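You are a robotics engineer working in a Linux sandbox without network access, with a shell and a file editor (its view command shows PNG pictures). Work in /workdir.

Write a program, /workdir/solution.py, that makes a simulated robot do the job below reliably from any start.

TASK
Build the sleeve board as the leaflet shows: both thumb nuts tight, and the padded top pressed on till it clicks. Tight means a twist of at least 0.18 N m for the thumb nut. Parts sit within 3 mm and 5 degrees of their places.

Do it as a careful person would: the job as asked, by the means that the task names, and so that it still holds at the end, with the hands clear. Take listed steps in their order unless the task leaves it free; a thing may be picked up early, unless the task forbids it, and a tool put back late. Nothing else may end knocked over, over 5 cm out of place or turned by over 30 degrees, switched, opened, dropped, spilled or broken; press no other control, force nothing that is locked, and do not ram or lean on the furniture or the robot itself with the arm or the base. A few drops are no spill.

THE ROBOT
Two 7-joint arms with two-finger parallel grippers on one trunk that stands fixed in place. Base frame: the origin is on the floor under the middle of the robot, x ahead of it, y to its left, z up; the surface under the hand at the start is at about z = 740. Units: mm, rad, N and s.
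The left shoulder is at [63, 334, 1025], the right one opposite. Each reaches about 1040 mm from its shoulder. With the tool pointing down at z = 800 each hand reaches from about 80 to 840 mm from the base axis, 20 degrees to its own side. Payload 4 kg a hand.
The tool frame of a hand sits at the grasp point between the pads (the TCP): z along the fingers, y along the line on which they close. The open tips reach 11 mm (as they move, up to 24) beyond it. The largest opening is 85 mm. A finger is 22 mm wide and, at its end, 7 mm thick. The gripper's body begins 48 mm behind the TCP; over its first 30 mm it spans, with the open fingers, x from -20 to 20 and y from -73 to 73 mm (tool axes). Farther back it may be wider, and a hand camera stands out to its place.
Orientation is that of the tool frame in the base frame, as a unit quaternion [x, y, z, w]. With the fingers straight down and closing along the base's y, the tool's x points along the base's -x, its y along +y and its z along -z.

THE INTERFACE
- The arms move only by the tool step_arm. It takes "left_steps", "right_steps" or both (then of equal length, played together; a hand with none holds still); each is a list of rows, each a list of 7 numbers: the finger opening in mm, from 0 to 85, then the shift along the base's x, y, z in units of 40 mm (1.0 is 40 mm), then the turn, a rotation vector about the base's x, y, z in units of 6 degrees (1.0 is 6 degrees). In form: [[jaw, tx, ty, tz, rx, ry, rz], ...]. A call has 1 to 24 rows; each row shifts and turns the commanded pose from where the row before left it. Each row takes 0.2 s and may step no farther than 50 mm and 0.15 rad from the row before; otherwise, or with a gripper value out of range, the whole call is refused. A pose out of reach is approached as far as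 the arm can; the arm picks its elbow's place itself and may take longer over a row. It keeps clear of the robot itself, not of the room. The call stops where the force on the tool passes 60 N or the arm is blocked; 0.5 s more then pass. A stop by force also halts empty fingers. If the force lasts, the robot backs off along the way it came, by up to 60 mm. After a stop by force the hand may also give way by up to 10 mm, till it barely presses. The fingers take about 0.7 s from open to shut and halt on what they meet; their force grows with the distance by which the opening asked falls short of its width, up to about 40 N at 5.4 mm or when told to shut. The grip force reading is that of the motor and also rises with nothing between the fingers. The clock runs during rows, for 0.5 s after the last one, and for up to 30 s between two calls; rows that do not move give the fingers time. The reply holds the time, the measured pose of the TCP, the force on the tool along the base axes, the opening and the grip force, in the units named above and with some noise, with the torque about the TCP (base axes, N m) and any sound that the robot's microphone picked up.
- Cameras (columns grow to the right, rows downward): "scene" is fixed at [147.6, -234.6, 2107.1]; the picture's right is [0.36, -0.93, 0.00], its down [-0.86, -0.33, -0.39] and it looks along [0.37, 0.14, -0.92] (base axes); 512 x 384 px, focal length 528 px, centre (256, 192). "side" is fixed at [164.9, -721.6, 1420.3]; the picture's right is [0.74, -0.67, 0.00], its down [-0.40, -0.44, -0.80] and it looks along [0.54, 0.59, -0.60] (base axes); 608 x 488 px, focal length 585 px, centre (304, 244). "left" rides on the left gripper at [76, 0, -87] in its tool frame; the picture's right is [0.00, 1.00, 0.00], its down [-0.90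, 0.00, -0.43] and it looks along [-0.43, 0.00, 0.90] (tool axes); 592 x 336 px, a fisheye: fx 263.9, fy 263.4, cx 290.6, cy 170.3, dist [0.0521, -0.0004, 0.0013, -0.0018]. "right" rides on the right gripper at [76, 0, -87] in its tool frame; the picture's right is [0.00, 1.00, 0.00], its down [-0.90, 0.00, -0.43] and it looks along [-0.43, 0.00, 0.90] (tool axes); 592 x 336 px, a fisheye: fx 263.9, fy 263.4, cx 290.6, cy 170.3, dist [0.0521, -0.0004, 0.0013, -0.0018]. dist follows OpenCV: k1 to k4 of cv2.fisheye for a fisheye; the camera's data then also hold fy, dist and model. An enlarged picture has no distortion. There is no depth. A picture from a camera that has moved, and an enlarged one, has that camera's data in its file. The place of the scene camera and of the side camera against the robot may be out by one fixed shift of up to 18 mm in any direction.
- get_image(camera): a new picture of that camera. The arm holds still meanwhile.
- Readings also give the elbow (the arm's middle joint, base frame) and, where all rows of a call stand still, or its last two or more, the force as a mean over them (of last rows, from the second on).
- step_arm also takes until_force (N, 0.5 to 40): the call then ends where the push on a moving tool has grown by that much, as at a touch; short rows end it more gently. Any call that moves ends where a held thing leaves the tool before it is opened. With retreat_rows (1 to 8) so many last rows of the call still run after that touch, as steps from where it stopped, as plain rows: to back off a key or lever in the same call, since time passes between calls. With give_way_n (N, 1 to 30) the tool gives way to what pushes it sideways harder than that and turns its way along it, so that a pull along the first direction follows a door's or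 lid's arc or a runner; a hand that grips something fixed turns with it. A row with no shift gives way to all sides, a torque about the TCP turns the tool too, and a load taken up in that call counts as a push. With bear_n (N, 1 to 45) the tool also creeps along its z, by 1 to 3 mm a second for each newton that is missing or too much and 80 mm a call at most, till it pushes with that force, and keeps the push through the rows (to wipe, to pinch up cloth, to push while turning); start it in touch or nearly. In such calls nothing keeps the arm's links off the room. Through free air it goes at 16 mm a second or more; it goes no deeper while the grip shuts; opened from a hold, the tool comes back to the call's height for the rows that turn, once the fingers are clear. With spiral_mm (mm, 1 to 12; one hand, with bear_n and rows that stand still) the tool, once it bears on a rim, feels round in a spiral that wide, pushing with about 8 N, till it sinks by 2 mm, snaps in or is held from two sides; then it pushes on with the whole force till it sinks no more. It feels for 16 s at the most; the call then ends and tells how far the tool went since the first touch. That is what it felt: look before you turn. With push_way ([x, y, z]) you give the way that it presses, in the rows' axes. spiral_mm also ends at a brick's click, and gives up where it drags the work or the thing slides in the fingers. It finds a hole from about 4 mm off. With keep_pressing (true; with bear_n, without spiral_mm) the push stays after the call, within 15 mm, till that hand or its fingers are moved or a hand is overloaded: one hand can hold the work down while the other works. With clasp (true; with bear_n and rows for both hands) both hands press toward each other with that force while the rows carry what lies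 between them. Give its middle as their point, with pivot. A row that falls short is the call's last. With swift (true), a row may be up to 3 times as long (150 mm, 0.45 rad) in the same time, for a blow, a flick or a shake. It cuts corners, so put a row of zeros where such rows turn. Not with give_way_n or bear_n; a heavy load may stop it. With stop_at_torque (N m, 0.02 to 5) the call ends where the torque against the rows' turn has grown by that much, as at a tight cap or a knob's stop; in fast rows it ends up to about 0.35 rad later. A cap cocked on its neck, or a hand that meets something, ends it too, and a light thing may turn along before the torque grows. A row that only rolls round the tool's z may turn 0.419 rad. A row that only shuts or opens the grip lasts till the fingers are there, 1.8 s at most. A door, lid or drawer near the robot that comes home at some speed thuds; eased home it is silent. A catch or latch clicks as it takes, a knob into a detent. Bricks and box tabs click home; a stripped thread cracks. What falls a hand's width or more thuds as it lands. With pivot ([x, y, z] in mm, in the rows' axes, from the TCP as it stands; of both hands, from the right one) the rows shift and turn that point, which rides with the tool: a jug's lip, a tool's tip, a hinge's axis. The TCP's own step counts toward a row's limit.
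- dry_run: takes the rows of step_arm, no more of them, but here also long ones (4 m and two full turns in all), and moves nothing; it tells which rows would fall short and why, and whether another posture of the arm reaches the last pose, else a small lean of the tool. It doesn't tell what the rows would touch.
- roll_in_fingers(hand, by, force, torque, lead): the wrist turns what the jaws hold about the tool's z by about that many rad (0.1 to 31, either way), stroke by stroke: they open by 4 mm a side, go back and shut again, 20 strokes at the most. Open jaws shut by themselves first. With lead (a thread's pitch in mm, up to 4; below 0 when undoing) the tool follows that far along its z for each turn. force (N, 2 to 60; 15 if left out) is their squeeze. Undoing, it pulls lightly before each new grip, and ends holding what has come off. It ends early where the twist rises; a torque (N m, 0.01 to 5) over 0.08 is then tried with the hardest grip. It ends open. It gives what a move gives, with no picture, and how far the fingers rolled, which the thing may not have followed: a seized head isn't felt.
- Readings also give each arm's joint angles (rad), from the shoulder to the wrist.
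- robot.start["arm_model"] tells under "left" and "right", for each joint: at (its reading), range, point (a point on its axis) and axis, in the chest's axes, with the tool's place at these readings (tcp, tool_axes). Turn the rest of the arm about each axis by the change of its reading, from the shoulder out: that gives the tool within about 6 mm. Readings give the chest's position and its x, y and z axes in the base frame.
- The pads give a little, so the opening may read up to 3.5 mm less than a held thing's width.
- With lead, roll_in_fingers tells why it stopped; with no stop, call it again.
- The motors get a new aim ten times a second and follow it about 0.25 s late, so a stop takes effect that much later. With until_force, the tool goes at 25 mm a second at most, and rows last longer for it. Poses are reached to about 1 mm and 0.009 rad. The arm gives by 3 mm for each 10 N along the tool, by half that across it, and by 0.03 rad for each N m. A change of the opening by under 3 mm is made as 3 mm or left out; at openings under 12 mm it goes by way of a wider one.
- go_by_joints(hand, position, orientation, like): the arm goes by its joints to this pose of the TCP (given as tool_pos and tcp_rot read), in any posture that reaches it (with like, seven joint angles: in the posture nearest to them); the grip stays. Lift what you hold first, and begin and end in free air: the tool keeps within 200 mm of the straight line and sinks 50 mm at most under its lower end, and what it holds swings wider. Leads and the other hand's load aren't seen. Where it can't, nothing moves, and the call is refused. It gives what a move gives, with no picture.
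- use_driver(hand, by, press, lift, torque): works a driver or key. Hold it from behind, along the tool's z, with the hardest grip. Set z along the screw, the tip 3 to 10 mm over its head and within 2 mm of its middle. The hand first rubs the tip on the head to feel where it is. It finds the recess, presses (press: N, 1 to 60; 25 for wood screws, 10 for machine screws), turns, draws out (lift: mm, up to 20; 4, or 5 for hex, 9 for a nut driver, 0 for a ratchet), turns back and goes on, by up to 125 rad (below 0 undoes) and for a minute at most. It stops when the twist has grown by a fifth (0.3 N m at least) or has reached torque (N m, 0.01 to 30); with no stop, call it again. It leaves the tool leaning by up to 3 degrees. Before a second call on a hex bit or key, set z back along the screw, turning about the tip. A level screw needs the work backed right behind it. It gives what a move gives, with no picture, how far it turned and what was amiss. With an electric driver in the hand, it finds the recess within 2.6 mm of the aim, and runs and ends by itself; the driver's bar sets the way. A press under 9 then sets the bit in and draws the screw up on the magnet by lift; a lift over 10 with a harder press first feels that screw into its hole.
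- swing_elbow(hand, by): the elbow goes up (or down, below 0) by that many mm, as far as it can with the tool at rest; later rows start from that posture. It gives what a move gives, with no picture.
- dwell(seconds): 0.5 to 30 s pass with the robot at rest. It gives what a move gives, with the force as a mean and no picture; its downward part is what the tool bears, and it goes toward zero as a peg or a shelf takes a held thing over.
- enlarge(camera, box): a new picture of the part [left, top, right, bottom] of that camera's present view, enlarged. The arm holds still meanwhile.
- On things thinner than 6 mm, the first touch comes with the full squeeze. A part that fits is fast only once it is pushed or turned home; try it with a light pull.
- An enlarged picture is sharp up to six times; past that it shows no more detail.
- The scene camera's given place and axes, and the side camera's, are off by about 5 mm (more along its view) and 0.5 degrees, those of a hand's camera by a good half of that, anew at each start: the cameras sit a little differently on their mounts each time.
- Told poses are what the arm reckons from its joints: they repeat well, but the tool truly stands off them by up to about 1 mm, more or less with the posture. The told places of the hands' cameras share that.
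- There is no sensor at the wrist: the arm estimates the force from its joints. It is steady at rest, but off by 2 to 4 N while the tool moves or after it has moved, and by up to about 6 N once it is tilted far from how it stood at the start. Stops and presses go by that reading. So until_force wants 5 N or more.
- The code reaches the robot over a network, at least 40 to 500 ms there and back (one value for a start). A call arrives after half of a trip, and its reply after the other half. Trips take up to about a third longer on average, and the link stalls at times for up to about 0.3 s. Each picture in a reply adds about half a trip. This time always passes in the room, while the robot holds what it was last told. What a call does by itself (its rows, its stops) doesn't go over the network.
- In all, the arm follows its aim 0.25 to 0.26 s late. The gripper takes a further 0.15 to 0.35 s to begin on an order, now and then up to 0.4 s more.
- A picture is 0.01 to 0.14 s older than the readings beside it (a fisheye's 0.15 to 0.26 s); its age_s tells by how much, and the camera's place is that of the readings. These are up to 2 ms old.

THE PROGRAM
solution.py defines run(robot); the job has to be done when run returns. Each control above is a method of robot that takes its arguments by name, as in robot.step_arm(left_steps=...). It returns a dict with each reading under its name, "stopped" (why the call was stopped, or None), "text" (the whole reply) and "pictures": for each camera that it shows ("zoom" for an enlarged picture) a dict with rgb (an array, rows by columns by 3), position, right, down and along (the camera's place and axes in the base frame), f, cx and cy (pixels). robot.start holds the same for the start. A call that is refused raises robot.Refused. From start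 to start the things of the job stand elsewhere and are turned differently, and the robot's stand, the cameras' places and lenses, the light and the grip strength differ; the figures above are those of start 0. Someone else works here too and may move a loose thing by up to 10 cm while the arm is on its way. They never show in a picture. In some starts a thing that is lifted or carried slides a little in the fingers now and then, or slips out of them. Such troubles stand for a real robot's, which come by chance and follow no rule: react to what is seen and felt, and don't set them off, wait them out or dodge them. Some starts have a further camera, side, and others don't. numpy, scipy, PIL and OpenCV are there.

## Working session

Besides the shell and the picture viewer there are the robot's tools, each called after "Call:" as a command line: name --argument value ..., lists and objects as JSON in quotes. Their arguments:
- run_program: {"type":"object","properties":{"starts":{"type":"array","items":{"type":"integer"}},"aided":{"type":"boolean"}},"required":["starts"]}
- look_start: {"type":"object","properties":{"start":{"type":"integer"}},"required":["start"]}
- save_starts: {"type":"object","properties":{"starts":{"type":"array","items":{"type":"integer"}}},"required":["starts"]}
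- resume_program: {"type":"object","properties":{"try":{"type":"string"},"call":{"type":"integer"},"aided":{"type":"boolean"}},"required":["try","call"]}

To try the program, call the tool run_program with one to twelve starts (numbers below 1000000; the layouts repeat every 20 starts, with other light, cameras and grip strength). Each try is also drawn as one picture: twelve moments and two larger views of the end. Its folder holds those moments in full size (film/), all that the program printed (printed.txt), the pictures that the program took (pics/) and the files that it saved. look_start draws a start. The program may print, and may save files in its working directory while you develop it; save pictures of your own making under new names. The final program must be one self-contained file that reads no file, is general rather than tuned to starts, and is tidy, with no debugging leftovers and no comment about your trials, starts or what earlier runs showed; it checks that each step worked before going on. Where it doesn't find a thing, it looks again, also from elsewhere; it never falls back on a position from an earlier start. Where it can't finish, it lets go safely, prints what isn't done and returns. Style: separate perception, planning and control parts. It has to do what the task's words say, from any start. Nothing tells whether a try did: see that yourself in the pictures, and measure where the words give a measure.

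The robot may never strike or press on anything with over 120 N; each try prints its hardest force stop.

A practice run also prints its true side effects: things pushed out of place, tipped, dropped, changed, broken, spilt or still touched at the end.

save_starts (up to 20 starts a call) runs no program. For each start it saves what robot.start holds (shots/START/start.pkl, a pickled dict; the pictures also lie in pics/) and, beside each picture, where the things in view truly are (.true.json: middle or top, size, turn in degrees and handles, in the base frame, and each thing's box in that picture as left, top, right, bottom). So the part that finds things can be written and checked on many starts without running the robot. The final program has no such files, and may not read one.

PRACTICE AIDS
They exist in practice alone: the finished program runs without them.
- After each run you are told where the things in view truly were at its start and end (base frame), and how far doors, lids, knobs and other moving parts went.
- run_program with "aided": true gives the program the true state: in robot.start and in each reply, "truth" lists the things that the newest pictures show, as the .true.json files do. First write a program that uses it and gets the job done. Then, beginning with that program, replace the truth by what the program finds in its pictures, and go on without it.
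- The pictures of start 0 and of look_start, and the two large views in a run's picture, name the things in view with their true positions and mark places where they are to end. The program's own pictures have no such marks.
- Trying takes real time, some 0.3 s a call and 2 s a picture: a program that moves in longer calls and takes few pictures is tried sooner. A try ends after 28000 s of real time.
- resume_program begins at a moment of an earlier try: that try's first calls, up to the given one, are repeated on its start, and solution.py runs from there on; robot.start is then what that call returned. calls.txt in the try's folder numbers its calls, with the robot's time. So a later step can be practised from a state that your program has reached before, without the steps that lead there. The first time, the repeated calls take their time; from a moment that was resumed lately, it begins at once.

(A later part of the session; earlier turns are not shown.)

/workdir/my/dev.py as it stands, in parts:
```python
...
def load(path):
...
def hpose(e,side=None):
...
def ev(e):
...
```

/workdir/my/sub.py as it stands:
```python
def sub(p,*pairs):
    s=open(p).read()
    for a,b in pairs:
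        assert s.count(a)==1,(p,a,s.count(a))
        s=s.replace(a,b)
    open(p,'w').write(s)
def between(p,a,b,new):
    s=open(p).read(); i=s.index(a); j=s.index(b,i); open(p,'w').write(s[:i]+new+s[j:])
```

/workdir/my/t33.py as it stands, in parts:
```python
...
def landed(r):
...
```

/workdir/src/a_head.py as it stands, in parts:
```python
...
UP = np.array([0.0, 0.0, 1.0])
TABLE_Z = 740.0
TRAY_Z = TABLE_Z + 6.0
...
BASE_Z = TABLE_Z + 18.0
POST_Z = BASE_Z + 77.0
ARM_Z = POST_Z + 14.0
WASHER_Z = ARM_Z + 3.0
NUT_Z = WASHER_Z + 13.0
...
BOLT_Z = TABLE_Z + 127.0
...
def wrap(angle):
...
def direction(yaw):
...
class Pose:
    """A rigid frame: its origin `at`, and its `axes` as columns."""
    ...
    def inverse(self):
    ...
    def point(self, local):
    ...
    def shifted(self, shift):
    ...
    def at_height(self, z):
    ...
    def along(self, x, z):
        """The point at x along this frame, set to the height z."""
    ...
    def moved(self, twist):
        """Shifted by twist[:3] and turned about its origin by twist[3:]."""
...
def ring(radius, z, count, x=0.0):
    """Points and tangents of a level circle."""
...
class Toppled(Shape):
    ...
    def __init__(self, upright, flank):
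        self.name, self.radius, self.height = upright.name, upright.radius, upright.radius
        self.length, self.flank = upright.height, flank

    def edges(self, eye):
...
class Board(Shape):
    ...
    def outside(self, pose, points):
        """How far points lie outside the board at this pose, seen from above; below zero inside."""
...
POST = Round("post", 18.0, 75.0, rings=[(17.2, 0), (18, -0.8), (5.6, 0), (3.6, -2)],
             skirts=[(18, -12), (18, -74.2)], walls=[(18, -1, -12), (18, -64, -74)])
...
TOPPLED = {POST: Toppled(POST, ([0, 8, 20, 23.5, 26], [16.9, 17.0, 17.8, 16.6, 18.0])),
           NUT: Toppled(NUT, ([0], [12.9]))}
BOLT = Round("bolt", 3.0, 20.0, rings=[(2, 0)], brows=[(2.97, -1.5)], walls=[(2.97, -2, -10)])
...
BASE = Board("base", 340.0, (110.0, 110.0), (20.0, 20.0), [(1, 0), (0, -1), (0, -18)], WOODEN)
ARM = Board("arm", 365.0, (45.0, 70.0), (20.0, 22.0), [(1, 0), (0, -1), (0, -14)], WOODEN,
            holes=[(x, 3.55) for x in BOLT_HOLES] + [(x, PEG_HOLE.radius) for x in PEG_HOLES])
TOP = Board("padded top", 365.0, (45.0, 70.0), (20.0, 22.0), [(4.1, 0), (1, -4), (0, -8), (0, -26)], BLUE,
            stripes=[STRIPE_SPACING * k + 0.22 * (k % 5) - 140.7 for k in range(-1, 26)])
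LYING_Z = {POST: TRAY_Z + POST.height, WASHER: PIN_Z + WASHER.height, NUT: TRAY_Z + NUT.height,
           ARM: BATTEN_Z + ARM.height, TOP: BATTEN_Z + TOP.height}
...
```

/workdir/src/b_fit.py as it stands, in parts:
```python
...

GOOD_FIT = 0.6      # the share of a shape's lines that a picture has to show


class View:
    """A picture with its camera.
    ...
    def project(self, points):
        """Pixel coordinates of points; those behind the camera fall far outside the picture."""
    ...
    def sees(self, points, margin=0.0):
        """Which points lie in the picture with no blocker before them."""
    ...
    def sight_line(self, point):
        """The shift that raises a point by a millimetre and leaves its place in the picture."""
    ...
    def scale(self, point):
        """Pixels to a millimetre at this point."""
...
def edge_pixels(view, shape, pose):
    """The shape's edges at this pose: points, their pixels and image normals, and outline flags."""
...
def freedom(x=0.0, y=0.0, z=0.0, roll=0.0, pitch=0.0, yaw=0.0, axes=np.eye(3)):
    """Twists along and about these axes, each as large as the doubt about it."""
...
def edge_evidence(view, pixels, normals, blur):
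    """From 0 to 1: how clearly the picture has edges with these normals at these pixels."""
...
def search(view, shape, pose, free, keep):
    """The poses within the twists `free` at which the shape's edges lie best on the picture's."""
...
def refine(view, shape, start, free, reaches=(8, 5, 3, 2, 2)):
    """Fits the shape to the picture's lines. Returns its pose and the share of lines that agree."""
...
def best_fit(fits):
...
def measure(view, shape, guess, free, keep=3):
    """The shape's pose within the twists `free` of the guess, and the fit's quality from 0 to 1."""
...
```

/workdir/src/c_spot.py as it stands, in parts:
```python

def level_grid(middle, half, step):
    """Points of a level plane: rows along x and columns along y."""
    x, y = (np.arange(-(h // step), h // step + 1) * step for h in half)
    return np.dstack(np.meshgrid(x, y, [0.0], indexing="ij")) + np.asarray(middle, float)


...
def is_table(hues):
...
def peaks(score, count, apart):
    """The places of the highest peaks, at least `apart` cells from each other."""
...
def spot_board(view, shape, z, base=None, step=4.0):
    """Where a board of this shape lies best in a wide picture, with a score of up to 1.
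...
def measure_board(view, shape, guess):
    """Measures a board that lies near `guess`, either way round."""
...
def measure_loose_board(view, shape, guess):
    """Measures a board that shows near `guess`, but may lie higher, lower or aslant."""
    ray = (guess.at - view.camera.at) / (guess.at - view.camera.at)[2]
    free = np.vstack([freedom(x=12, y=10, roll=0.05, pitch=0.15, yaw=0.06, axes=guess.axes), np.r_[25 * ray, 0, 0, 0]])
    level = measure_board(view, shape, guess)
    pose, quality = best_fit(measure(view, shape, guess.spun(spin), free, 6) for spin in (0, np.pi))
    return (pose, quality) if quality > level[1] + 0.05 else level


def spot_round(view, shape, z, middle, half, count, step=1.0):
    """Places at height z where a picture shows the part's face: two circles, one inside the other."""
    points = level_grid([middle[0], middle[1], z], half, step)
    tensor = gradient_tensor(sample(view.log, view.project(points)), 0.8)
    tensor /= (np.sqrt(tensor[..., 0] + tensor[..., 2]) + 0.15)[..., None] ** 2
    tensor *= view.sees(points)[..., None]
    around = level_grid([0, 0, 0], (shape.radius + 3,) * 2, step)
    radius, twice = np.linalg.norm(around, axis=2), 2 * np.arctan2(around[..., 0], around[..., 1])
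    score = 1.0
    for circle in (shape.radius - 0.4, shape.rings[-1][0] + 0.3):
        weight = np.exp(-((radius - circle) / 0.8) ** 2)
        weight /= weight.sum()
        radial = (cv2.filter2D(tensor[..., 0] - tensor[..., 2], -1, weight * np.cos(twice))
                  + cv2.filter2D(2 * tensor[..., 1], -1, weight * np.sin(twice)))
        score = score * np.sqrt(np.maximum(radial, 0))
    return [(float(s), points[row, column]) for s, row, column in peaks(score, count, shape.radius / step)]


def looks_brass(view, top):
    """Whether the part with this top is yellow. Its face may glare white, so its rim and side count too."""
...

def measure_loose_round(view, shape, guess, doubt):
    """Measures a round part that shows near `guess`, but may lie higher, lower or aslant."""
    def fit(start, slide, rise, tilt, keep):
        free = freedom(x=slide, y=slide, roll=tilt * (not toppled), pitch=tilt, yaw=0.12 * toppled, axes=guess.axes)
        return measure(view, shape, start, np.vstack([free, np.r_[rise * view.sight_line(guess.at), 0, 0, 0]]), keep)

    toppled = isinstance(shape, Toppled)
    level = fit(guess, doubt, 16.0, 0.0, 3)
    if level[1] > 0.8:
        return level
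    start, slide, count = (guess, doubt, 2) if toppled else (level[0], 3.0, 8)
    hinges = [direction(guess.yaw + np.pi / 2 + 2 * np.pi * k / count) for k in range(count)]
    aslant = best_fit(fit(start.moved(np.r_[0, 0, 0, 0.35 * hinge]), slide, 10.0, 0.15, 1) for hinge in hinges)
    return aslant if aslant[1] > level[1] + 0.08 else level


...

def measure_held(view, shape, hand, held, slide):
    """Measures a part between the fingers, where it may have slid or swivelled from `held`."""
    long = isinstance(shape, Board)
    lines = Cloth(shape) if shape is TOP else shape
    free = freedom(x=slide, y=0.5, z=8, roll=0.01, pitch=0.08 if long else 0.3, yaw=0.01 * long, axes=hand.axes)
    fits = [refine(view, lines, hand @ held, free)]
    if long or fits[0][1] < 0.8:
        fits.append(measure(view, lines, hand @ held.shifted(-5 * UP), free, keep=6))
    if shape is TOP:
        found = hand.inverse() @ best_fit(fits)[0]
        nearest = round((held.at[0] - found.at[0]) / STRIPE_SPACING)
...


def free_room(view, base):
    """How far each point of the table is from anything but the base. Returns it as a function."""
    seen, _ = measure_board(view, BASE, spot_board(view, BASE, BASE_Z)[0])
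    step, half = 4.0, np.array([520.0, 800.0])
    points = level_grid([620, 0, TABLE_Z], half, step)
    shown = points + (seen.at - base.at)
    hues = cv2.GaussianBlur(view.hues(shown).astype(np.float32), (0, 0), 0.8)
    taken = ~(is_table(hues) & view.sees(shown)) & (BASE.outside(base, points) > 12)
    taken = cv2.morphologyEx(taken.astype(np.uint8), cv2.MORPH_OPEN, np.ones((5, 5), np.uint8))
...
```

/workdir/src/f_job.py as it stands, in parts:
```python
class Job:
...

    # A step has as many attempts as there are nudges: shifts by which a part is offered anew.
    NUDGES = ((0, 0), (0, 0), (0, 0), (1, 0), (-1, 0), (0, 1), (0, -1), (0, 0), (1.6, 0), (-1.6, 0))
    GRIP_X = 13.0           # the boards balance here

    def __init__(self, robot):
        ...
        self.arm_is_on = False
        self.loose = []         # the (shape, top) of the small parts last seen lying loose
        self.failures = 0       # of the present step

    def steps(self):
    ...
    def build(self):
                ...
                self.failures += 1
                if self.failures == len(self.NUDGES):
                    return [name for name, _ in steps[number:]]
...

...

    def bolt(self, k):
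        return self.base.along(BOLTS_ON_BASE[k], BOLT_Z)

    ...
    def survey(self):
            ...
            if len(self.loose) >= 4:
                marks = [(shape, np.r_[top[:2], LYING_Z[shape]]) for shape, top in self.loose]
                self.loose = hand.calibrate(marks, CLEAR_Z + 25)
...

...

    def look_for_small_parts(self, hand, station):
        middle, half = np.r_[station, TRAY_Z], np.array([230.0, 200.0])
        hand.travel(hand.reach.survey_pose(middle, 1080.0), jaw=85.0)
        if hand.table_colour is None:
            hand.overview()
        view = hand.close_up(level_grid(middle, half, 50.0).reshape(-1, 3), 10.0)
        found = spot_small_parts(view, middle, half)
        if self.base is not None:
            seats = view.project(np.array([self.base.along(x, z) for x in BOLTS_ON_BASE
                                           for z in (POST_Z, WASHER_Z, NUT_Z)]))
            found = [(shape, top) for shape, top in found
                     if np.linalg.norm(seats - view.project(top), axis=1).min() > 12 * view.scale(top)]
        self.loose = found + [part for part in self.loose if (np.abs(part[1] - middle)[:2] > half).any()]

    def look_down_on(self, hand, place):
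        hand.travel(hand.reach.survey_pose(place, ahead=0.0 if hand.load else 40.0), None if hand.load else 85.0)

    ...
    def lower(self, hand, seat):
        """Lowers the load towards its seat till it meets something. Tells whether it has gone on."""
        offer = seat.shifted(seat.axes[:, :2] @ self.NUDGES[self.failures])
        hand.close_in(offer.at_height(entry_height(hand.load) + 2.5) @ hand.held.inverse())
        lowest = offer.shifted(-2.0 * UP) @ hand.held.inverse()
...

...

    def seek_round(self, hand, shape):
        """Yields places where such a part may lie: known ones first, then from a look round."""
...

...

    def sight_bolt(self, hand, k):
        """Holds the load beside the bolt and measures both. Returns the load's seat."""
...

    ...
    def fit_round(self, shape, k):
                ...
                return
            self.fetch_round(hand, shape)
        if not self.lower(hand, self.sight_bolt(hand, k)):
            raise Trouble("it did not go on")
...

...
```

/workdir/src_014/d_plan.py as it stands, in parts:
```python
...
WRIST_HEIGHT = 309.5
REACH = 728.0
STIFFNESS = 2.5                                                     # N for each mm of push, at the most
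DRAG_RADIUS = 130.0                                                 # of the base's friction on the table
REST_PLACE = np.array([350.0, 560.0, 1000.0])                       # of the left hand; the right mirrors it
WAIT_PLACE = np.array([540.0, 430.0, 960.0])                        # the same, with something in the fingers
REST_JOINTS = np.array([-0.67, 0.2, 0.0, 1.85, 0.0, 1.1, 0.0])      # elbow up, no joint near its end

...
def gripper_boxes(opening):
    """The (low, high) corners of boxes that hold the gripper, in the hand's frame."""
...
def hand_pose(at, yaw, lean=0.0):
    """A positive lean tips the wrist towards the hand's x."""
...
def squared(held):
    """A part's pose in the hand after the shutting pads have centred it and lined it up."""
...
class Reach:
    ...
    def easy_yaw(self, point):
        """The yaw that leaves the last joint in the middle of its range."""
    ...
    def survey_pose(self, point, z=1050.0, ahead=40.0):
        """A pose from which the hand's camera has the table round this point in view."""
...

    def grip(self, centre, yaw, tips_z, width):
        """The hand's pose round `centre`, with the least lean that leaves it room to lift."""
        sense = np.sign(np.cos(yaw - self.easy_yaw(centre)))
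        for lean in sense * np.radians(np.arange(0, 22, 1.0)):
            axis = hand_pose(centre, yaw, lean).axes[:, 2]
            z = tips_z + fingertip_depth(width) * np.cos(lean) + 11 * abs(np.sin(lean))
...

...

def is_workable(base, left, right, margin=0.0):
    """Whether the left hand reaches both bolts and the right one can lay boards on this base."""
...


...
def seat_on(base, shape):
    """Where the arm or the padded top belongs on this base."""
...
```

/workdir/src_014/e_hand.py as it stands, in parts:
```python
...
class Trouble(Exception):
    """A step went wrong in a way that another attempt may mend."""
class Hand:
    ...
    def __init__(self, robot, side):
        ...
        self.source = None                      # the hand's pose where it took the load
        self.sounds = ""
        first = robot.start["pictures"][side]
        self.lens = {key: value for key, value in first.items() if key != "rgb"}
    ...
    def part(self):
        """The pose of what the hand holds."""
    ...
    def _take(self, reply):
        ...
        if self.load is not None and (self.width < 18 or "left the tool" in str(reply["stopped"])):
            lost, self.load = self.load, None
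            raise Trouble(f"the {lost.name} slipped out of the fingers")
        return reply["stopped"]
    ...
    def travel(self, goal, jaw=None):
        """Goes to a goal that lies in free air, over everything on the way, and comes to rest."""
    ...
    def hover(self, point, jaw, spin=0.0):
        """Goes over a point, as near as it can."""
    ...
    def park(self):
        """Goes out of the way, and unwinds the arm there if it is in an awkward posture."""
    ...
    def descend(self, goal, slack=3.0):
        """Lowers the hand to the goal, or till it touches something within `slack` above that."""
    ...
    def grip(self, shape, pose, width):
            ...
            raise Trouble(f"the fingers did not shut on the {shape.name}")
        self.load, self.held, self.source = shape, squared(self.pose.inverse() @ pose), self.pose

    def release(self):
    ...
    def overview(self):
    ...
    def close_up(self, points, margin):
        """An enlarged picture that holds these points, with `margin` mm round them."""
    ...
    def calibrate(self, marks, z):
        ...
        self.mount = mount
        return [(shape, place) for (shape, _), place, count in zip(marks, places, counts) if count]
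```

```bash
cd /workdir && cat > my/ed.py <<'EOF'
exec(open('my/sub.py').read())
between('src/c_spot.py','def measure_loose_round','def measure_held','''def has_colour(view, shape, at):
    """Whether what shows at this place has the colour of such a part."""
    if isinstance(shape, Toppled):
        hues = view.hues(at[..., None, :] + ring(4.0, 0, 8)[0]).mean(-2)
        return (np.abs(hues[..., 0] - 0.32) < 0.18) & (hues[..., 1] > (0.36 if shape is TOPPLED[NUT] else 0.08))
    return shape is POST or looks_brass(view, at) == (shape is NUT)


def measure_from_afar(view, shape, guess):
    """Measures a small part in a picture that is too coarse to tell its height or slant."""
    return measure(view, shape, guess, freedom(x=3, y=3, z=1, yaw=0.08 * isinstance(shape, Toppled)))


def measure_from_near(view, shape, guess, doubt=10.0):
    """Measures a small part that shows near `guess`, but may lie higher, lower or aslant."""
    def fit(start, slide, rise, tilt, keep):
        free = freedom(x=slide, y=slide, roll=tilt * (not toppled), pitch=tilt, yaw=0.15 * toppled, axes=guess.axes)
        free = np.vstack([free, np.r_[rise * view.sight_line(guess.at), 0, 0, 0]])
        pose, quality = measure(view, shape, start, free, keep)
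        return pose, quality * (abs(pose.at[2] - guess.at[2]) < 28.0)

    toppled = isinstance(shape, Toppled)
    level = fit(guess, doubt, 16.0, 0.0, 3)
    if level[1] > 0.8:
        return level
    start, slide, count = (guess, doubt, 2) if toppled else (level[0], 3.0, 8)
    hinges = [direction(guess.yaw + np.pi / 2 + 2 * np.pi * k / count) for k in range(count)]
    aslant = best_fit(fit(start.moved(np.r_[0, 0, 0, 0.35 * hinge]), slide, 10.0, 0.15, 1) for hinge in hinges)
    return aslant if aslant[1] > level[1] + 0.08 else level


def identify(view, shape, guess, method):
    """Measures what was taken for this shape. Returns the shape that it has, its pose and the fit's quality."""
    fits = []
    for kind in (WASHER, NUT) if shape in (WASHER, NUT) else (shape,):
        pose, quality = method(view, kind, guess)
        fits.append((kind, pose, quality - 0.3 * (not has_colour(view, kind, pose.at))))
    return best_fit(fits)


def spot_toppled(view, shape, middle, half, count):
    """Poses at which a picture best shows the outline of such a part round a patch of its colour."""
    guesses = []
    for centre in level_grid([middle[0], middle[1], TRAY_Z + shape.radius], half + 40, 80.0).reshape(-1, 3):
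        places = level_grid(centre, (40, 40), 2.0).reshape(-1, 3)
        places = places[view.sees(places) & has_colour(view, shape, places)]
        if len(places):
            shifts, fits = view.project(places) - view.project(centre), []
            for yaw in np.radians(np.arange(0, 180, 6)):
                _, pixels, normals, _ = edge_pixels(view, shape, Pose.level(centre, yaw))
                sides = edge_evidence(view, pixels + shifts[:, None], normals, 2.0).reshape(len(places), 4, -1)
                score = sides.mean(2).prod(1) ** 0.25
                fits.append((Pose.level(places[score.argmax()], yaw), score.max()))
            guesses.append(best_fit(fits))
    return [pose for pose, score in sorted(guesses, key=lambda guess: -guess[1])[:count] if score > 0.4]


def spot_small_parts(view, guesses):
    """Those (shape, pose) guesses that the picture bears out, the clearest first."""
    found = []
    fits = [identify(view, shape, guess, measure_from_afar) for shape, guess in guesses]
    for kind, pose, quality in sorted(fits, key=lambda fit: -fit[2]):
        if quality > 0.4 and all(np.linalg.norm(pose.at - other.at) > 15 for _, other,_ in found):
            found.append((kind, pose, quality))
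    return found


''')
sub('src/c_spot.py',('''    return [(float(s), points[row, column]) for s, row, column in peaks(score, count, shape.radius / step)]
''','''    return [Pose(points[row, column]) for peak, row, column in peaks(score, count, shape.radius / step) if peak > 0.2]
'''))
EOF
python3 my/ed.py; cat > my/t34.py <<'EOF'
__name__='x'; exec(open('my/t33.py').read())
for r in sorted(glob.glob('runs/015*'))[int(sys.argv[1])::2]:
    log=load(r+'/log.pkl'); L=[log[i-1] for i,e in enumerate(log) if e['tag']=='' and e['cam']=='left' and log[i-1]['tag'].startswith('look_for')]
    P=landed(r)
    def match(k,p,q):
        c=centre(k,p); d=[np.linalg.norm(c-x[1]) if x[0].name==k.name else 999 for x in P]; j=int(np.argmin(d))
        return (f'{j}' if d[j]<26 else f'F{k.name[0]}')+f':{q*100:.0f}'
    print(r,[f'{i}{x[0].name[0]}{int(x[3])}' for i,x in enumerate(P)])
    for i,(e,(sh,c,yaw,tilt)) in enumerate(zip(L,P)):
        v=ev(e); mid=hpose(e).point([40,0,0]); half=np.array([230.,200]); t0=time.time()
        f=spot_small_parts(v,[(k,g) for k in (POST,WASHER,NUT) for g in spot_round(v,k,LYING_Z[k],mid,half,5)]); t1=time.time()
        s=f" #{e['n']} vis {''.join(str(j) for j,x in enumerate(P) if v.sees(x[1],15) and (np.abs(x[1]-mid)[:2]<half).all())} up "+' '.join(match(*x) for x in f)
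        for k in TOPPLED.values():
            s+=f" | {k.name[0]} "+' '.join(match(*x) for x in spot_small_parts(v,[(k,g) for g in spot_toppled(v,k,mid,half,4)]) if x[2]>0.55)
        print(s,f'{time.time()-t1:.0f}s',flush=True)
EOF
(OMP_NUM_THREADS=1 timeout 560 python3 my/t34.py 0 > my/o0.txt 2>&1 & OMP_NUM_THREADS=1 timeout 560 python3 my/t34.py 1 > my/o1.txt 2>&1; wait); cat my/o0.txt my/o1.txt
```

```text
runs/015_start2000 ['0w23', '1p90', '2w0', '3t0', '4t0']
 #82 vis 024 up 0:100 4:86 2:77 Fw:52 | p Fp:80 | t 4:66 3:64 1s
 #88 vis 123 up 2:100 3:94 | p Fp:73 Fp:63 1:55 | t Ft:85 2s
 #94 vis 1234 up 2:100 3:97 4:85 Fw:40 | p Fp:72 1:69 | t Ft:78 3:60 2s
 #100 vis 123 up Fw:100 2:96 | p 1:57 | t  2s
 #106 vis 01234 up 2:92 4:89 3:85 0:85 | p 1:58 Fp:57 Fp:57 | t 3:89 2s
runs/015_start2006 ['0p90', '1w180', '2p89', '3w0', '4t0', '5t180']
 #85 vis 05 up 5:83 4:82 | p 0:100 | t Ft:79 5:71 2s
 #91 vis 134 up 1:100 3:100 4:91 Ft:47 1:43 | p Fp:63 Fp:63 | t 4:83 1s
 #97 vis 2 up  | p 2:100 | t  1s
 #103 vis 134 up 3:100 1:94 4:93 Fw:45 | p  | t Ft:83 4:77 1s
 #109 vis 134 up 3:100 1:99 4:89 Ft:60 1:47 | p Fp:72 Fp:65 | t 4:75 Ft:60 1s
 #115 vis 05 up 5:93 | p 0:90 | t 5:81 Ft:58 2s
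runs/015_start2012 ['0p90', '1w0', '2p90', '3w26', '4t0', '5t0']
 #89 vis 045 up 4:91 5:89 Fw:41 | p 0:93 Fp:57 | t Ft:90 Ft:78 5:76 4:72 2s
 #95 vis 13 up 1:97 3:90 | p  | t 5:85 1s
 #101 vis 2 up  | p 2:98 | t 5:89 1s
 #107 vis 135 up 1:100 3:88 5:88 Ft:65 | p Fp:85 2:65 | t Ft:66 Ft:64 5:58 1s
 #113 vis 045 up 4:93 5:80 | p 0:74 Fp:59 | t Ft:85 Ft:70 5:58 2s
 #119 vis 1235 up 1:100 4:93 3:91 5:89 | p 2:98 Fp:71 Fp:57 Fp:56 | t 5:83 4:81 1s
runs/015_start2018 ['0p74', '1w156', '2w180', '3t0', '4t90']
 #89 vis 01 up 1:74 Fw:65 Ft:58 Fw:55 Ft:52 Fp:47 Fw:41 | p 0:75 Fp:68 Fp:61 | t 3:69 2s
 #95 vis 01 up 1:87 Ft:59 Fp:48 | p 0:81 | t  1s
 #101 vis 0234 up 2:100 3:94 4:52 | p 0:78 Fp:61 | t 3:69 4:65 2s
 #107 vis 023 up 2:100 3:95 | p 0:79 Fp:70 Fp:65 | t 4:98 Ft:80 3:73 2s
 #113 vis 24 up 2:97 4:62 Fw:56 | p  | t 4:80 3:79 1s
runs/015_start2003 []
runs/015_start2009 ['0p0', '1w0', '2p90', '3w0', '4t0', '5t0']
 #82 vis 024 up Fw:97 0:86 | p 2:86 Fp:72 | t Ft:82 Ft:76 2s
 #88 vis 135 up 1:100 3:100 5:89 | p  | t 5:68 4:59 1s
 #94 vis 024 up 4:82 0:69 | p 2:76 2:75 Fp:57 | t Ft:72 4:65 2s
 #100 vis 1345 up 1:100 3:100 4:93 5:85 Ft:68 Fp:49 | p Fp:61 | t 4:84 Ft:72 5:62 1s
 #106 vis 012345 up 1:100 3:100 4:98 5:86 0:70 Ft:61 Fp:41 Fp:40 | p 2:73 Fp:66 Fp:56 | t 4:72 2s
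 #112 vis 135 up 1:100 3:100 5:89 Ft:58 Ft:54 Fp:49 | p  | t 4:69 4:56 1s
runs/015_start2015 ['0p90', '1w0', '2p90', '3w0', '4t0', '5t0']
 #81 vis 012345 up 1:100 3:98 5:86 4:80 Fw:44 Fp:41 | p 0:96 2:75 Fp:64 | t 5:58 2s
 #87 vis 145 up 1:100 4:91 5:88 Fw:47 | p  | t 4:81 1s
 #93 vis 02345 up 3:100 4:92 5:89 Fp:46 | p 0:92 2:90 | t Ft:85 2s
 #99 vis 012345 up 4:100 1:100 3:100 5:94 Fp:44 | p 0:95 Fp:89 2:64 | t Ft:89 Ft:82 2s
 #105 vis 145 up 1:100 4:89 5:85 Ft:65 Fp:52 Ft:46 Fw:43 | p 0:94 Fp:63 | t 4:72 Ft:60 Ft:59 1s
 #111 vis 012345 up 1:100 4:100 3:100 5:97 Fp:43 Fw:42 Fp:42 | p Fp:93 0:91 2:62 | t Ft:92 4:59 Ft:57 2s
runs/015_start2019 ['0p90', '1w27', '2p109', '3w0', '4t0', '5t180']
 #95 vis 01 up 1:100 Fw:49 | p 0:98 | t 4:74 1s
 #101 vis 014 up 1:92 4:89 Fw:43 | p 0:97 | t 4:84 5:79 1s
 #107 vis 2345 up 3:100 5:94 4:85 | p 2:79 | t 5:64 2s
 #113 vis 2345 up 3:100 5:87 4:82 | p 2:80 | t 5:69 4:56 2s
 #119 vis 2345 up 3:94 4:93 5:87 Fw:42 | p 0:100 2:72 | t 5:88 Ft:59 2s
 #125 vis 2345 up 3:99 5:92 4:88 | p 2:84 | t 5:80 4:68 2s
```

```bash
cd /workdir && cat > my/t36.py <<'EOF'
__name__='x'; exec(open('my/t33.py').read())
rng=np.random.default_rng(0)
if sys.argv[1]=='0':
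  for r,n,j in (('2000',100,3),('2009',82,4)):
    e=[e for e in load(f'runs/015_start{r}/log.pkl') if e['n']==n][0]; v=ev(e); c=landed(f'runs/015_start{r}')[j][1]+6.5*UP
    g=c+v.sight_line(c)*(759-c[2])
    for k in (WASHER,NUT):
        p,q=measure_from_afar(v,k,Pose(g)); top=p.at
        rim = ring(12.5, -0.5, 48)[0]; rim = rim[np.argsort(rim @ (v.camera.at - top))[-16:]]
        print(k.name,q,v.sight_line(c),[np.median(v.hues(top + points),0).round(2) for points in (ring(8.5, 0, 24)[0], rim, rim - 7 * UP, ring(3.8,-0.5,24)[0])])
for r in sorted(glob.glob('runs/015*'))[int(sys.argv[1])::2]:
    L=[e for e in load(r+'/log.pkl') if e['tag']=='' and e['cam']=='left']
    o=[]
    for i,(sh,c,yaw,tilt) in enumerate(landed(r)):
        s=f"{sh.name[0]}{tilt:.0f}:"
        for e in L[2*i:2*i+1+(50<tilt<130)]:
            v=ev(e)
            def tr(k,yaws,off=0):
                z=TRAY_Z+k.radius if isinstance(k,Toppled) else LYING_Z[k]
                g=c+(0 if 50<tilt<130 else sh.height/2)*UP; g=g+v.sight_line(g)*(z-g[2])+np.r_[rng.uniform(-3-off,3+off,2),0]
                return max(identify(v,k,Pose.level(g,y),measure_from_near)[2] for y in yaws)
            Y=np.arange(0,3.1,0.4)
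            if 50<tilt<130:
                s+=f" TRUE {tr(TOPPLED[sh],[np.radians(yaw+90)]):.2f} up {tr(sh,[0]):.2f}"
                if sh is POST: s+=f" tn {tr(TOPPLED[NUT],np.radians([yaw,yaw+90]),20):.2f} cross {tr(TOPPLED[POST],np.radians([yaw,yaw+40]),10):.2f}"
            elif sh is NUT: s+=f" tn {tr(TOPPLED[NUT],Y):.2f}"
            elif sh is POST: s+=f" tp {tr(TOPPLED[POST],Y):.2f}"
        if sh is not WASHER: print(r[-4:],s,flush=True)
EOF
(OMP_NUM_THREADS=1 timeout 560 python3 my/t36.py 0 > my/o0.txt 2>&1 & OMP_NUM_THREADS=1 timeout 560 python3 my/t36.py 1 > my/o1.txt 2>&1; wait); cat my/o0.txt my/o1.txt
```

```text
washer 1.0 [0.147 0.145 1.   ] [array([0.11, 0.04, 0.61]), array([0.23, 0.17, 0.3 ]), array([ 0.33,  0.38, -0.08]), array([0.26, 0.21, 0.05])]
thumb nut 0.9463414634146341 [0.147 0.145 1.   ] [array([0.11, 0.04, 0.61]), array([0.19, 0.12, 0.45]), array([0.3 , 0.32, 0.04]), array([0.24, 0.19, 0.06])]
washer 0.9696969696969697 [0.196 0.034 1.   ] [array([0.16, 0.06, 0.64]), array([0.23, 0.24, 0.18]), array([ 0.31,  0.44, -0.34]), array([ 0.28,  0.3 , -0.09])]
thumb nut 0.9264705882352942 [0.196 0.034 1.   ] [array([0.16, 0.06, 0.64]), array([0.21, 0.18, 0.39]), array([ 0.29,  0.38, -0.17]), array([ 0.27,  0.28, -0.12])]
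2000 p90: TRUE 0.71 up 0.16 tn 0.03 cross 0.26 TRUE 0.64 up 0.16 tn -0.04 cross 0.23
2000 t0: tn 0.60
2000 t0: tn 0.66
2006 p90: TRUE 0.79 up 0.27 tn 0.39 cross 0.23 TRUE 0.89 up 0.18 tn -0.04 cross 0.22
2006 p89: TRUE 0.91 up 0.21 tn 0.04 cross 0.17 TRUE 0.86 up 0.17 tn 0.13 cross 0.24
2006 t0: tn 0.72
2006 t180: tn 0.68
2012 p90: TRUE 0.84 up 0.23 tn 0.44 cross 0.30 TRUE 0.91 up 0.12 tn 0.11 cross 0.27
2012 p90: TRUE 0.79 up 0.26 tn 0.31 cross 0.23 TRUE 0.85 up 0.19 tn 0.08 cross 0.16
2012 t0: tn 0.76
2012 t0: tn 0.76
2018 p74: TRUE 0.86 up 0.33 tn 0.09 cross 0.24 TRUE 0.80 up 0.19 tn 0.04 cross 0.29
2018 t0: tn 0.68
2018 t90: TRUE 0.62 up 0.45 TRUE 0.62 up 0.39
2009 p0: tp 0.39
2009 p90: TRUE 0.72 up 0.29 tn 0.10 cross 0.28 TRUE 0.81 up 0.28 tn 0.24 cross 0.28
2009 t0: tn 0.64
2009 t0: tn 0.65
2015 p90: TRUE 0.94 up 0.27 tn 0.10 cross 0.21 TRUE 0.83 up 0.17 tn -0.01 cross 0.17
2015 p90: TRUE 0.81 up 0.23 tn 0.40 cross 0.27 TRUE 0.75 up 0.25 tn 0.31 cross 0.34
2015 t0: tn 0.74
2015 t0: tn 0.66
2019 p90: TRUE 0.82 up 0.16 tn 0.12 cross 0.26 TRUE 0.85 up 0.15 tn 0.51 cross 0.25
2019 p109: TRUE 0.32 up 0.19 tn 0.16 cross 0.21 TRUE 0.54 up 0.20 tn 0.31 cross 0.19
2019 t0: tn 0.76
2019 t180: tn 0.53
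```

```bash
cd /workdir && cat > my/ed.py <<'EOF'
exec(open('my/sub.py').read())
sub('src/a_head.py',
('''        self.length, self.flank = upright.height, flank
''','''        self.upright, self.length, self.flank = upright, upright.height, flank
'''))
sub('src/c_spot.py',
('''    for kind in (WASHER, NUT) if shape in (WASHER, NUT) else (shape,):
''','''    for kind in (shape, *LOOK_ALIKES.get(shape, ())):
'''),
('''
def level_grid(''','''
def level_grid('''),
('''def spot_small_parts(view, guesses):
    """Those (shape, pose) guesses that the picture bears out, the clearest first."""
''','''def confirmed(view, guesses, least):
    """Those (shape, pose) guesses that fit the picture with at least this quality, the best first."""
'''),
('''        if quality > 0.4 and all(np.linalg.norm(pose.at - other.at) > 15 for _, other,_ in found):
            found.append((kind, pose, quality))
    return found
''','''        if quality > least and all(np.linalg.norm(pose.at - other.at) > 15 for _, other in found):
            found.append((kind, pose))
    return found


def spot_small_parts(view, middle, arm=None):
    """The (shape, pose) of the upright posts, washers and nuts round this place, also on the `arm`."""
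    guesses = [(shape, pose) for shape in (POST, WASHER, NUT)
               for pose in spot_round(view, shape, LYING_Z[shape], middle)]
    if arm is not None:
        guesses += [(shape, pose) for shape in (WASHER, NUT)
                    for pose in spot_round(view, shape, ARM_Z + shape.height, middle) if ARM.outside(arm, pose.at) < 0]
    return confirmed(view, guesses, GOOD_FIT)


def spot_toppled_parts(view, middle, shape):
    """The (shape, pose) of what may be such toppled parts round this place."""
    return confirmed(view, [(shape, pose) for pose in spot_toppled(view, shape, middle)], 0.5)


def shows_on_bolt(view, base, pose):
    """Whether a part that was spotted at this pose is only one that sits on a bolt."""
    seats = np.array([base.along(x, z) for x in BOLTS_ON_BASE for z in (POST_Z, WASHER_Z, NUT_Z)])
    return np.linalg.norm(view.project(seats) - view.project(pose.at), axis=1).min() < 12 * view.scale(pose.at)
'''),
('def spot_round(view, shape, z, middle, half, count, step=1.0):','def spot_round(view, shape, z, middle, count=5, step=1.0):'),
('points = level_grid([middle[0], middle[1], z], half, step)','points = level_grid([middle[0], middle[1], z], SURVEY_HALF, step)'),
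('def spot_toppled(view, shape, middle, half, count):','def spot_toppled(view, shape, middle, count=5):'),
('TRAY_Z + shape.radius], half + 40, 80.0)','TRAY_Z + shape.radius], SURVEY_HALF + 40, 80.0)'),
('''def free_room(view, base):
    """How far each point of the table is from anything but the base. Returns it as a function."""
    seen, _ = measure_board(view, BASE, spot_board(view, BASE, BASE_Z)[0])
''','''def aligned(view, base):
    """The view, with its camera so shifted that it shows the base where that is known to be."""
    seen, _ = measure_board(view, BASE, spot_board(view, BASE, BASE_Z)[0])
    return View(view.picture, view.told.inverse() @ view.camera.shifted(base.at - seen.at))


def free_room(view, base):
    """How far each point of the table is from anything but the base. Returns it as a function."""
'''),
('''    shown = points + (seen.at - base.at)
    hues = cv2.GaussianBlur(view.hues(shown).astype(np.float32), (0, 0), 0.8)
    taken = ~(is_table(hues) & view.sees(shown))''','''    hues = cv2.GaussianBlur(view.hues(points).astype(np.float32), (0, 0), 0.8)
    taken = ~(is_table(hues) & view.sees(points))'''),
('''    ray = (guess.at - view.camera.at) / (guess.at - view.camera.at)[2]
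''','''    ray = view.sight_line(guess.at)
'''))
sub('src/b_fit.py',('''GOOD_FIT = 0.6      # the share of a shape's lines that a picture has to show
''','''GOOD_FIT = 0.6                              # the share of a shape's lines that a picture has to show
SURVEY_HALF = np.array([230.0, 200.0])      # of the area in which one picture is searched for small parts
LOOK_ALIKES = {WASHER: (NUT,), NUT: (WASHER,), TOPPLED[NUT]: (NUT,)}
'''))
sub('src/d_plan.py',
('''    def grip(self, centre, yaw, tips_z, width):
        """The hand's pose round `centre`, with the least lean that leaves it room to lift."""
        sense = np.sign(np.cos(yaw - self.easy_yaw(centre)))
        for lean in sense * np.radians(np.arange(0, 22, 1.0)):
''','''    def grip(self, centre, yaw, tips_z, width, wanted_lean=0.0):
        """The hand's pose round `centre`, with the nearest lean that leaves it room to lift."""
        sense = np.sign(np.cos(yaw - self.easy_yaw(centre)))
        for lean in np.arange(wanted_lean, sense * MOST_LEAN, sense * np.radians(1.0)):
'''),
('''REACH = 728.0
''','''REACH = 728.0
MOST_LEAN = 0.38
'''),
('''REST_JOINTS =''','''SPARE_PLACE = np.array([430.0, 330.0, TABLE_Z])                     # round here the left hand can lie flat
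REST_JOINTS ='''),
('''def is_workable(''','''def obstacles(base, arm_is_on, loose):
    """Points on the work so far and on the (shape, pose) parts that lie loose, and straight below them."""
    tops = [base.point(np.insert(BASE.outline, 2, 0.0, axis=1))]
    tops += [base.along(x, z) + ring(shape.radius, 0, 16)[0]
             for x in BOLTS_ON_BASE for shape, z in ((POST, POST_Z), (NUT if arm_is_on else BOLT, BOLT_Z))]
    tops += [seat_on(base, ARM).point(np.insert(ARM.outline, 2, 0.0, axis=1))] * arm_is_on
    tops += [pose.point(ring(shape.radius, 0, 16)[0]) for shape, pose in loose]
    columns = np.vstack([np.vstack(tops) - depth * UP for depth in np.arange(0, BOLT_Z - TABLE_Z, 15.0)])
    return columns[columns[:, 2] > TABLE_Z]


def clashes(pose, opening, points):
    """How many of the points lie within the gripper, its wrist or its camera at this pose."""
    boxes = gripper_boxes(opening) + [([-40, -40, 85], [40, 40, 250]), ([-96, -20, 68], [-22, 20, 130])]
    local = pose.local(points)
    return sum(((local - first) * (local - second) < 0).all(1).sum() for first, second in boxes)


def plan_round_grips(reach, shape, part, in_the_way):
    """The grips on a small part that keep best clear of these points, the easiest first."""
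    toppled, easy = isinstance(shape, Toppled), reach.easy_yaw(part.at)
    if toppled or part.tilt > 0.1:
        line = part.yaw if toppled else np.arctan2(part.axes[1, 2], part.axes[0, 2])
        yaws = sorted((line, line + np.pi), key=lambda yaw: abs(wrap(yaw - easy)))
    else:
        yaws = easy + np.pi / 8 * np.array([0, 4, -4, 2, -2, 6, -6, 1, -1, 3, -3, 5, -5, 7, -7])
    grips = []
    for lean, yaw in itertools.product((0.0, -0.3, 0.3), yaws):
        if toppled:
            towards_camera = -np.sign(np.cos(yaw - part.yaw))       # this end will be its top
            centre = part.point([0.2 * shape.length * towards_camera, 0, 0])
            tips_z = centre[2] - 13.0
        else:
            centre = part.point(-min(shape.height / 2, 6.0) * UP)
            tips_z = centre[2] - {POST: 24.0, WASHER: 6.0, NUT: 5.7}[shape]
        grip = reach.grip(centre, yaw, tips_z, 2 * shape.radius, lean)
        if grip is not None and abs(wrap(yaw - easy)) < 3.0 and not (toppled and squared(grip.inverse() @ part).axes[0, 2] < -0.1):
            grips.append((grip, clashes(grip, 2 * shape.radius + 15.0, in_the_way)))
    fewest = min((count for _, count in grips), default=0)
    return [grip for grip, count in sorted(grips, key=lambda entry: entry[1]) if count <= 4 * fewest]


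def plan_standing_up(reach, shape, room):
    """The pose at which a toppled part is let go to settle upright, on the freest spot. None if there is none."""
    spots = level_grid(SPARE_PLACE, (50, 70), 10.0).reshape(-1, 3)
    spot = spots[room(spots).argmax()]
    slant = 0.4 * np.arctan2(2 * shape.radius, shape.length)
    height = shape.length / 2 * np.cos(slant) + shape.radius * np.sin(slant)
    return hand_pose(spot + height * UP, reach.easy_yaw(spot) + 1.0, np.pi / 2 - slant) if room(spot) > 35.0 else None


def is_workable('''))
sub('src/e_hand.py',
('''        self.sounds = ""
''','''        self.lost_at = None                     # where the last load slipped out
        self.sounds = ""
'''),
('''            lost, self.load = self.load, None
''','''            lost, self.load, self.lost_at = self.load, None, self.pose.at
'''),
('''        self.load, self.held, self.source = shape, squared(self.pose.inverse() @ pose), self.pose
''','''        self.load, self.held = shape, squared(self.pose.inverse() @ pose)
        self.source, self.lost_at = self.pose, None
'''),
('''        return [(shape, place) for (shape, _), place, count''','''        return [(shape, Pose(place)) for (shape, _), place, count'''))
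sub('src/f_job.py',
('''    # A step has as many attempts as there are nudges: shifts by which a part is offered anew.
    NUDGES = ((0, 0), (0, 0), (0, 0), (1, 0), (-1, 0), (0, 1), (0, -1), (0, 0), (1.6, 0), (-1.6, 0))
''','''    ATTEMPTS = 12           # for each step
    NUDGES = ((0, 0), (0, 0), (1, 0), (-1, 0), (0, 1), (0, -1))     # ways to shift what is tried anew
    STATIONS = ((640, 350), (560, 60), (380, 420), (360, 40), (560, -200))    # from which the table is searched
'''),
('''        self.loose = []         # the (shape, top) of the small parts last seen lying loose
        self.failures = 0       # of the present step
''','''        self.loose = []         # the (shape, pose) of the small parts last seen lying loose
        self.failures = 0       # of the present step
        self.offers = 0         # how often its part has been lowered on to its place
        self.misgrips = 0       # how many grips on it have failed in a row
'''),
('''            self.failures = 0
            while''','''            self.failures = self.offers = self.misgrips = 0
            while'''),
('if self.failures == len(self.NUDGES):','if self.failures == self.ATTEMPTS:'),
('''    def bolt(self, k):''','''    def nudge(self, count):
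        return np.array(self.NUDGES[count % len(self.NUDGES)], float)

    def bolt(self, k):'''),
('''[(shape, np.r_[top[:2], LYING_Z[shape]]) for shape, top in self.loose]''','''[(shape, pose.at_height(LYING_Z[shape]).at) for shape, pose in self.loose]'''),
('''        offer = seat.shifted(seat.axes[:, :2] @ self.NUDGES[self.failures])
''','''        offer = seat.shifted(seat.axes[:, :2] @ self.nudge(self.offers))
        self.offers += 1
'''))
between('src/f_job.py','    def look_for_small_parts','    def look_down_on','''    def look_for_small_parts(self, hand, station):
        """Notes the upright parts that lie loose round this place. Returns the picture."""
        middle = np.r_[station[:2], TRAY_Z]
        hand.travel(hand.reach.survey_pose(middle, 1080.0), jaw=85.0)
        if hand.table_colour is None:
            hand.overview()
        view = hand.close_up(level_grid(middle, SURVEY_HALF, 50.0).reshape(-1, 3), 10.0)
        found = spot_small_parts(view, middle, seat_on(self.base, ARM) if self.arm_is_on else None)
        self.loose = ([part for part in found if self.base is None or not shows_on_bolt(view, self.base, part[1])]
                      + [part for part in self.loose if (np.abs(part[1].at - middle)[:2] > SURVEY_HALF).any()])
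        return view

''')
between('src/f_job.py','    def seek_round','    def sight_bolt','''    def recall(self, *shapes):
        """Yields, and forgets, the loose parts of these shapes."""
        for part in [part for part in self.loose if part[0] in shapes]:
            self.loose.remove(part)
            yield part

    def seek_round(self, hand, shape):
        """Yields (shape, pose) guesses at such a part: known ones first, then from a look round."""
        yield from self.recall(shape)
        for station in [hand.lost_at] * (hand.lost_at is not None) + list(self.STATIONS):
            station = station[:2] + 90.0 * self.nudge(self.failures)
            view = self.look_for_small_parts(hand, station)
            yield from self.recall(shape)
            if shape in TOPPLED:
                yield from spot_toppled_parts(view, station, TOPPLED[shape])
        yield from self.recall(*LOOK_ALIKES.get(shape, ()))

    def find_round(self, hand, shape):
        """Finds such a part, upright or toppled, and measures it from near. Returns its shape and pose."""
        for kind, guess in self.seek_round(hand, shape):
            hand.hover(guess.at, 2 * shape.radius + 15, 1.2 * self.nudge(self.failures).sum())
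            view = hand.close_up(guess.at, 15.0 + (45.0 if kind is TOPPLED[POST] else kind.radius))
            kind, part, quality = identify(view, kind, guess, measure_from_near)
            if quality > 0.55 and not shows_on_bolt(view, self.base, part):
                if kind in (shape, TOPPLED.get(shape)):
                    return kind, part
                self.loose.append((kind, part))
        raise Trouble(f"no loose {shape.name} is in sight")

    def fetch_round(self, hand, shape, part):
        grips = plan_round_grips(hand.reach, shape, part, obstacles(self.base, self.arm_is_on, self.loose))
        if not grips:
            raise Trouble(f"the {shape.name} lies out of reach")
        self.misgrips += 1
        hand.descend(grips[(self.misgrips - 1) % len(grips)], slack=7.0)
        view = hand.close_up(part.at, 10.0 + (45.0 if shape is TOPPLED[POST] else shape.radius))
        part, quality = measure(view, shape, part, freedom(x=5, y=5, z=1, yaw=0.1 * isinstance(shape, Toppled)))
        if quality < 0.35:
            self.misgrips -= 1
            raise Trouble(f"the {shape.name} has been moved")
        hand.grip(shape, part, 2 * shape.radius)
        self.misgrips = 0

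    def stand_up(self, hand):
        """Sets the toppled part in the fingers upright on a free spot of the table."""
        shape = hand.load
        self.look_down_on(hand, SPARE_PLACE)
        pose = plan_standing_up(hand.reach, shape, free_room(hand.overview(), self.base))
        if pose is None:
            raise Trouble("there is no room to stand it up")
        goal = pose @ hand.held.inverse()
        hand.travel(goal.shifted(30.0 * UP))
        hand.descend(goal.shifted(-10.0 * UP), slack=np.inf)
        hand.release()
        self.loose.insert(0, (shape.upright, Pose(pose.at).at_height(TABLE_Z + shape.length)))
        hand.park()

''')
sub('src/f_job.py',
('''            self.fetch_round(hand, shape)
''','''            self.fetch_round(hand, *self.find_round(hand, shape))
        if isinstance(hand.load, Toppled):
            self.stand_up(hand)
            raise Trouble("it had toppled and was stood up again")
'''))
EOF
python3 my/ed.py; my/build.sh; cat > my/t37.py <<'EOF'
__name__='x'; exec(open('my/t33.py').read())
fmt=lambda p:f'{np.round(p.at)} y{np.degrees(p.yaw):.0f} t{np.degrees(p.tilt):.0f}'
for r in sorted(glob.glob('runs/015*'))[int(sys.argv[1])::2]:
    log=load(r+'/log.pkl'); B=[]
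    for l in open(r+'/trace.txt'):
        m=re.match(r'landed (sleeve board arm|padded top) (\[.*\]) (\S+) (\S+)',l)
        if m: B.append((ARM if 'arm' in m[1] else TOP,np.array(eval(m[2])),float(m[3]),float(m[4])))
    I=[i for i,e in enumerate(log) if e['tag']=='picture_board' and e['cam']=='right']
    for i,(sh,c,yaw,tilt) in zip(I,B):
        base=Pose(*log[i]['base'])
        g0,s0=spot_board(ev(log[i-2]),sh,LYING_Z[sh],base); g,s=spot_board(ev(log[i-1]),sh,LYING_Z[sh],base); t0=time.time()
        p,q=measure_loose_board(ev(log[i]),sh,g)
        print(r[-4:],log[i]['n'],sh.name[:3],c,yaw,tilt,f'scene {s0:.2f} {(g0.at-c)[:2].round()} over {s:.2f} {(g.at-c)[:2].round()} {np.degrees(g.yaw):.0f} ->',(p.point([0,0,-7 if sh is ARM else -18])-c).round(1),np.degrees(Rotation.from_matrix(p.axes).as_euler('ZYX')).round(),f'q{q:.2f} {time.time()-t0:.0f}s',flush=True)
EOF
(OMP_NUM_THREADS=1 timeout 560 python3 my/t37.py 0 > my/o0.txt 2>&1 & OMP_NUM_THREADS=1 timeout 560 python3 my/t37.py 1 > my/o1.txt 2>&1; wait); cat my/o0.txt my/o1.txt
```

```text
2006 141 arm [ 575. -147.  765.] -105.0 2.0 scene 0.53 [17.  3.] over 0.56 [5. 3.] -105 -> [ 0.6 -0.8  4.1] [-105.    1.    0.] q0.73 1s
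2006 163 pad [ 602. -353.  772.] -174.0 7.0 scene 0.91 [18.  1.] over 0.87 [-6. -3.] -174 -> [ 0.3 -0.4 -0.7] [-174.    0.    0.] q0.79 1s
2012 144 arm [ 600. -307.  767.] -176.0 4.0 scene 0.82 [ 8. -1.] over 0.83 [ 0. -5.] -174 -> [-3.7 -4.7  6.3] [-176.    4.    1.] q0.98 0s
2012 165 pad [ 596. -389.  768.] -173.0 3.0 scene 0.90 [4. 1.] over 0.84 [-4. -3.] -171 -> [-4.8 -1.6  0.9] [-172.    0.    0.] q0.72 1s
2018 162 pad [ 569. -107.  780.] 114.0 1.0 scene 0.89 [ -5. -21.] over 0.83 [-5. -1.] 114 -> [-3.9 -0.2 -7.1] [115.   0.   0.] q0.73 1s
2009 137 arm [ 624. -228.  767.] 148.0 180.0 scene 0.70 [-4. -8.] over 0.68 [ 48. -32.] 150 -> [ 44.7 -24.6 -18.2] [148.   1.   0.] q0.59 1s
2009 158 pad [ 564. -281.  773.] 144.0 9.0 scene 0.86 [-16.   1.] over 0.88 [-8.  1.] 144 -> [ 0.6 -3.1  1.3] [144.  -4.  -5.] q0.89 1s
2015 136 arm [ 639. -171.  767.] 109.0 0.0 scene 0.43 [-3. -5.] over 0.39 [1. 3.] 108 -> [-2.1  3.2 -1. ] [109.   0.   0.] q0.71 1s
2015 157 pad [ 613. -248.  777.] 113.0 19.0 scene 0.79 [-5. -4.] over 0.82 [-9.  8.] 114 -> [-4.8  2.  -7.3] [113.   0.   0.] q0.69 1s
2019 150 arm [ 581. -211.  747.] -170.0 0.0 scene 0.79 [-5. 15.] over 0.85 [ 3. -9.] -171 -> [ 8.  -6.7 19. ] [-170.    0.    0.] q0.67 0s
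2019 172 pad [ 594. -361.  764.] -179.0 4.0 scene 0.88 [-6. 17.] over 0.85 [-2. -7.] -177 -> [ 5.8 -1.8 -1.1] [-3. -3. -0.] q0.65 1s
```

```bash
cd /workdir && grep -h "measure_loose_board" runs/01[34]*/trace.txt | sed -E "s/.*\['([a-z ]+)'\].* ([0-9.]+)\)/\1 \2/" | sort | tr '\n' ' ' | sed 's/padded //g'; echo; cat > my/ed.py <<'EOF'
exec(open('my/sub.py').read())
between('src/c_spot.py','def measure_loose_board','def spot_round','''def measure_loose_board(view, shape, guess):
    """Measures a board that shows near `guess`, but may lie higher, lower or aslant."""
    def fit(rise, pitch, spin):
        start = guess.shifted(rise * view.sight_line(guess.at)) @ hand_pose([0, 0, 0], spin, pitch)
        starts = search(view, shape, start, freedom(x=60, y=14, yaw=0.07, axes=start.axes), 2)
        return best_fit(refine(view, shape, pose, free, (12, 12, 8, 5, 3, 2, 2)) for pose in starts)

    level = measure_board(view, shape, guess)
    if level[1] > 0.8:
        return level
    free = freedom(x=20, y=20, z=25, roll=0.15, pitch=0.15, yaw=0.06, axes=guess.axes)
    lies = ((-22, 0), (0, 0), (30, 0), (80, 0), (0, -0.12), (0, 0.12), (45, -0.33), (45, 0.33))
    aslant = best_fit(fit(rise, pitch, spin) for rise, pitch in lies for spin in (0, np.pi))
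    return aslant if aslant[1] > level[1] + 0.05 else level


''')
EOF
python3 my/ed.py; (OMP_NUM_THREADS=1 timeout 560 python3 my/t37.py 0 > my/o0.txt 2>&1 & OMP_NUM_THREADS=1 timeout 560 python3 my/t37.py 1 > my/o1.txt 2>&1; wait); cat my/o0.txt my/o1.txt | sed -E 's/scene.*->/->/'
```

```text
arm 0.65 arm 0.65 arm 0.66 arm 0.67 arm 0.70 arm 0.71 arm 0.71 arm 0.72 arm 0.73 arm 0.74 arm 0.74 arm 0.74 arm 0.76 arm 0.77 arm 0.78 arm 0.84 arm 0.88 arm 0.88 arm 0.88 arm 0.92 arm 0.93 arm 0.93 arm 0.94 arm 0.95 top 0.12 top 0.23 top 0.28 top 0.29 top 0.77 top 0.79 top 0.79 top 0.80 top 0.80 top 0.80 top 0.81 top 0.82 top 0.82 top 0.82 top 0.83 top 0.83 top 0.83 top 0.83 top 0.83 top 0.84 top 0.84 top 0.84 top 0.84 top 0.84 top 0.85 top 0.86 top 0.87 top 0.94 
2006 141 arm [ 575. -147.  765.] -105.0 2.0 -> [ 0.6 -0.8  4. ] [-105.    1.    0.] q0.73 4s
2006 163 pad [ 602. -353.  772.] -174.0 7.0 -> [ 0.1 -1.5  3. ] [-174.   -0.   -6.] q0.87 6s
2012 144 arm [ 600. -307.  767.] -176.0 4.0 -> [-3.6 -4.7  6.3] [-176.    4.    1.] q0.99 4s
2012 165 pad [ 596. -389.  768.] -173.0 3.0 -> [-4.3 -4.   6.9] [-173.    3.    1.] q0.93 6s
2018 162 pad [ 569. -107.  780.] 114.0 1.0 -> [-3.  -3.4  1.6] [115.   1.   0.] q0.97 6s
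2009 137 arm [ 624. -228.  767.] 148.0 180.0 -> [ 0.6 -2.7  2.6] [148.   0.   2.] q0.81 4s
2009 158 pad [ 564. -281.  773.] 144.0 9.0 -> [ 0.6 -3.1  1.4] [144.  -4.  -5.] q0.88 6s
2015 136 arm [ 639. -171.  767.] 109.0 0.0 -> [-2.1  3.2 -1. ] [109.   0.   0.] q0.71 4s
2015 157 pad [ 613. -248.  777.] 113.0 19.0 -> [-3.   2.6 -1.8] [113.  -1. -18.] q0.93 6s
2019 150 arm [ 581. -211.  747.] -170.0 0.0 -> [ 6.1 -4.9 13.4] [-171.    3.    0.] q0.73 4s
2019 172 pad [ 594. -361.  764.] -179.0 4.0 -> [ 1.3 -1.3 -2.3] [-179.    4.    0.] q0.78 6s
```

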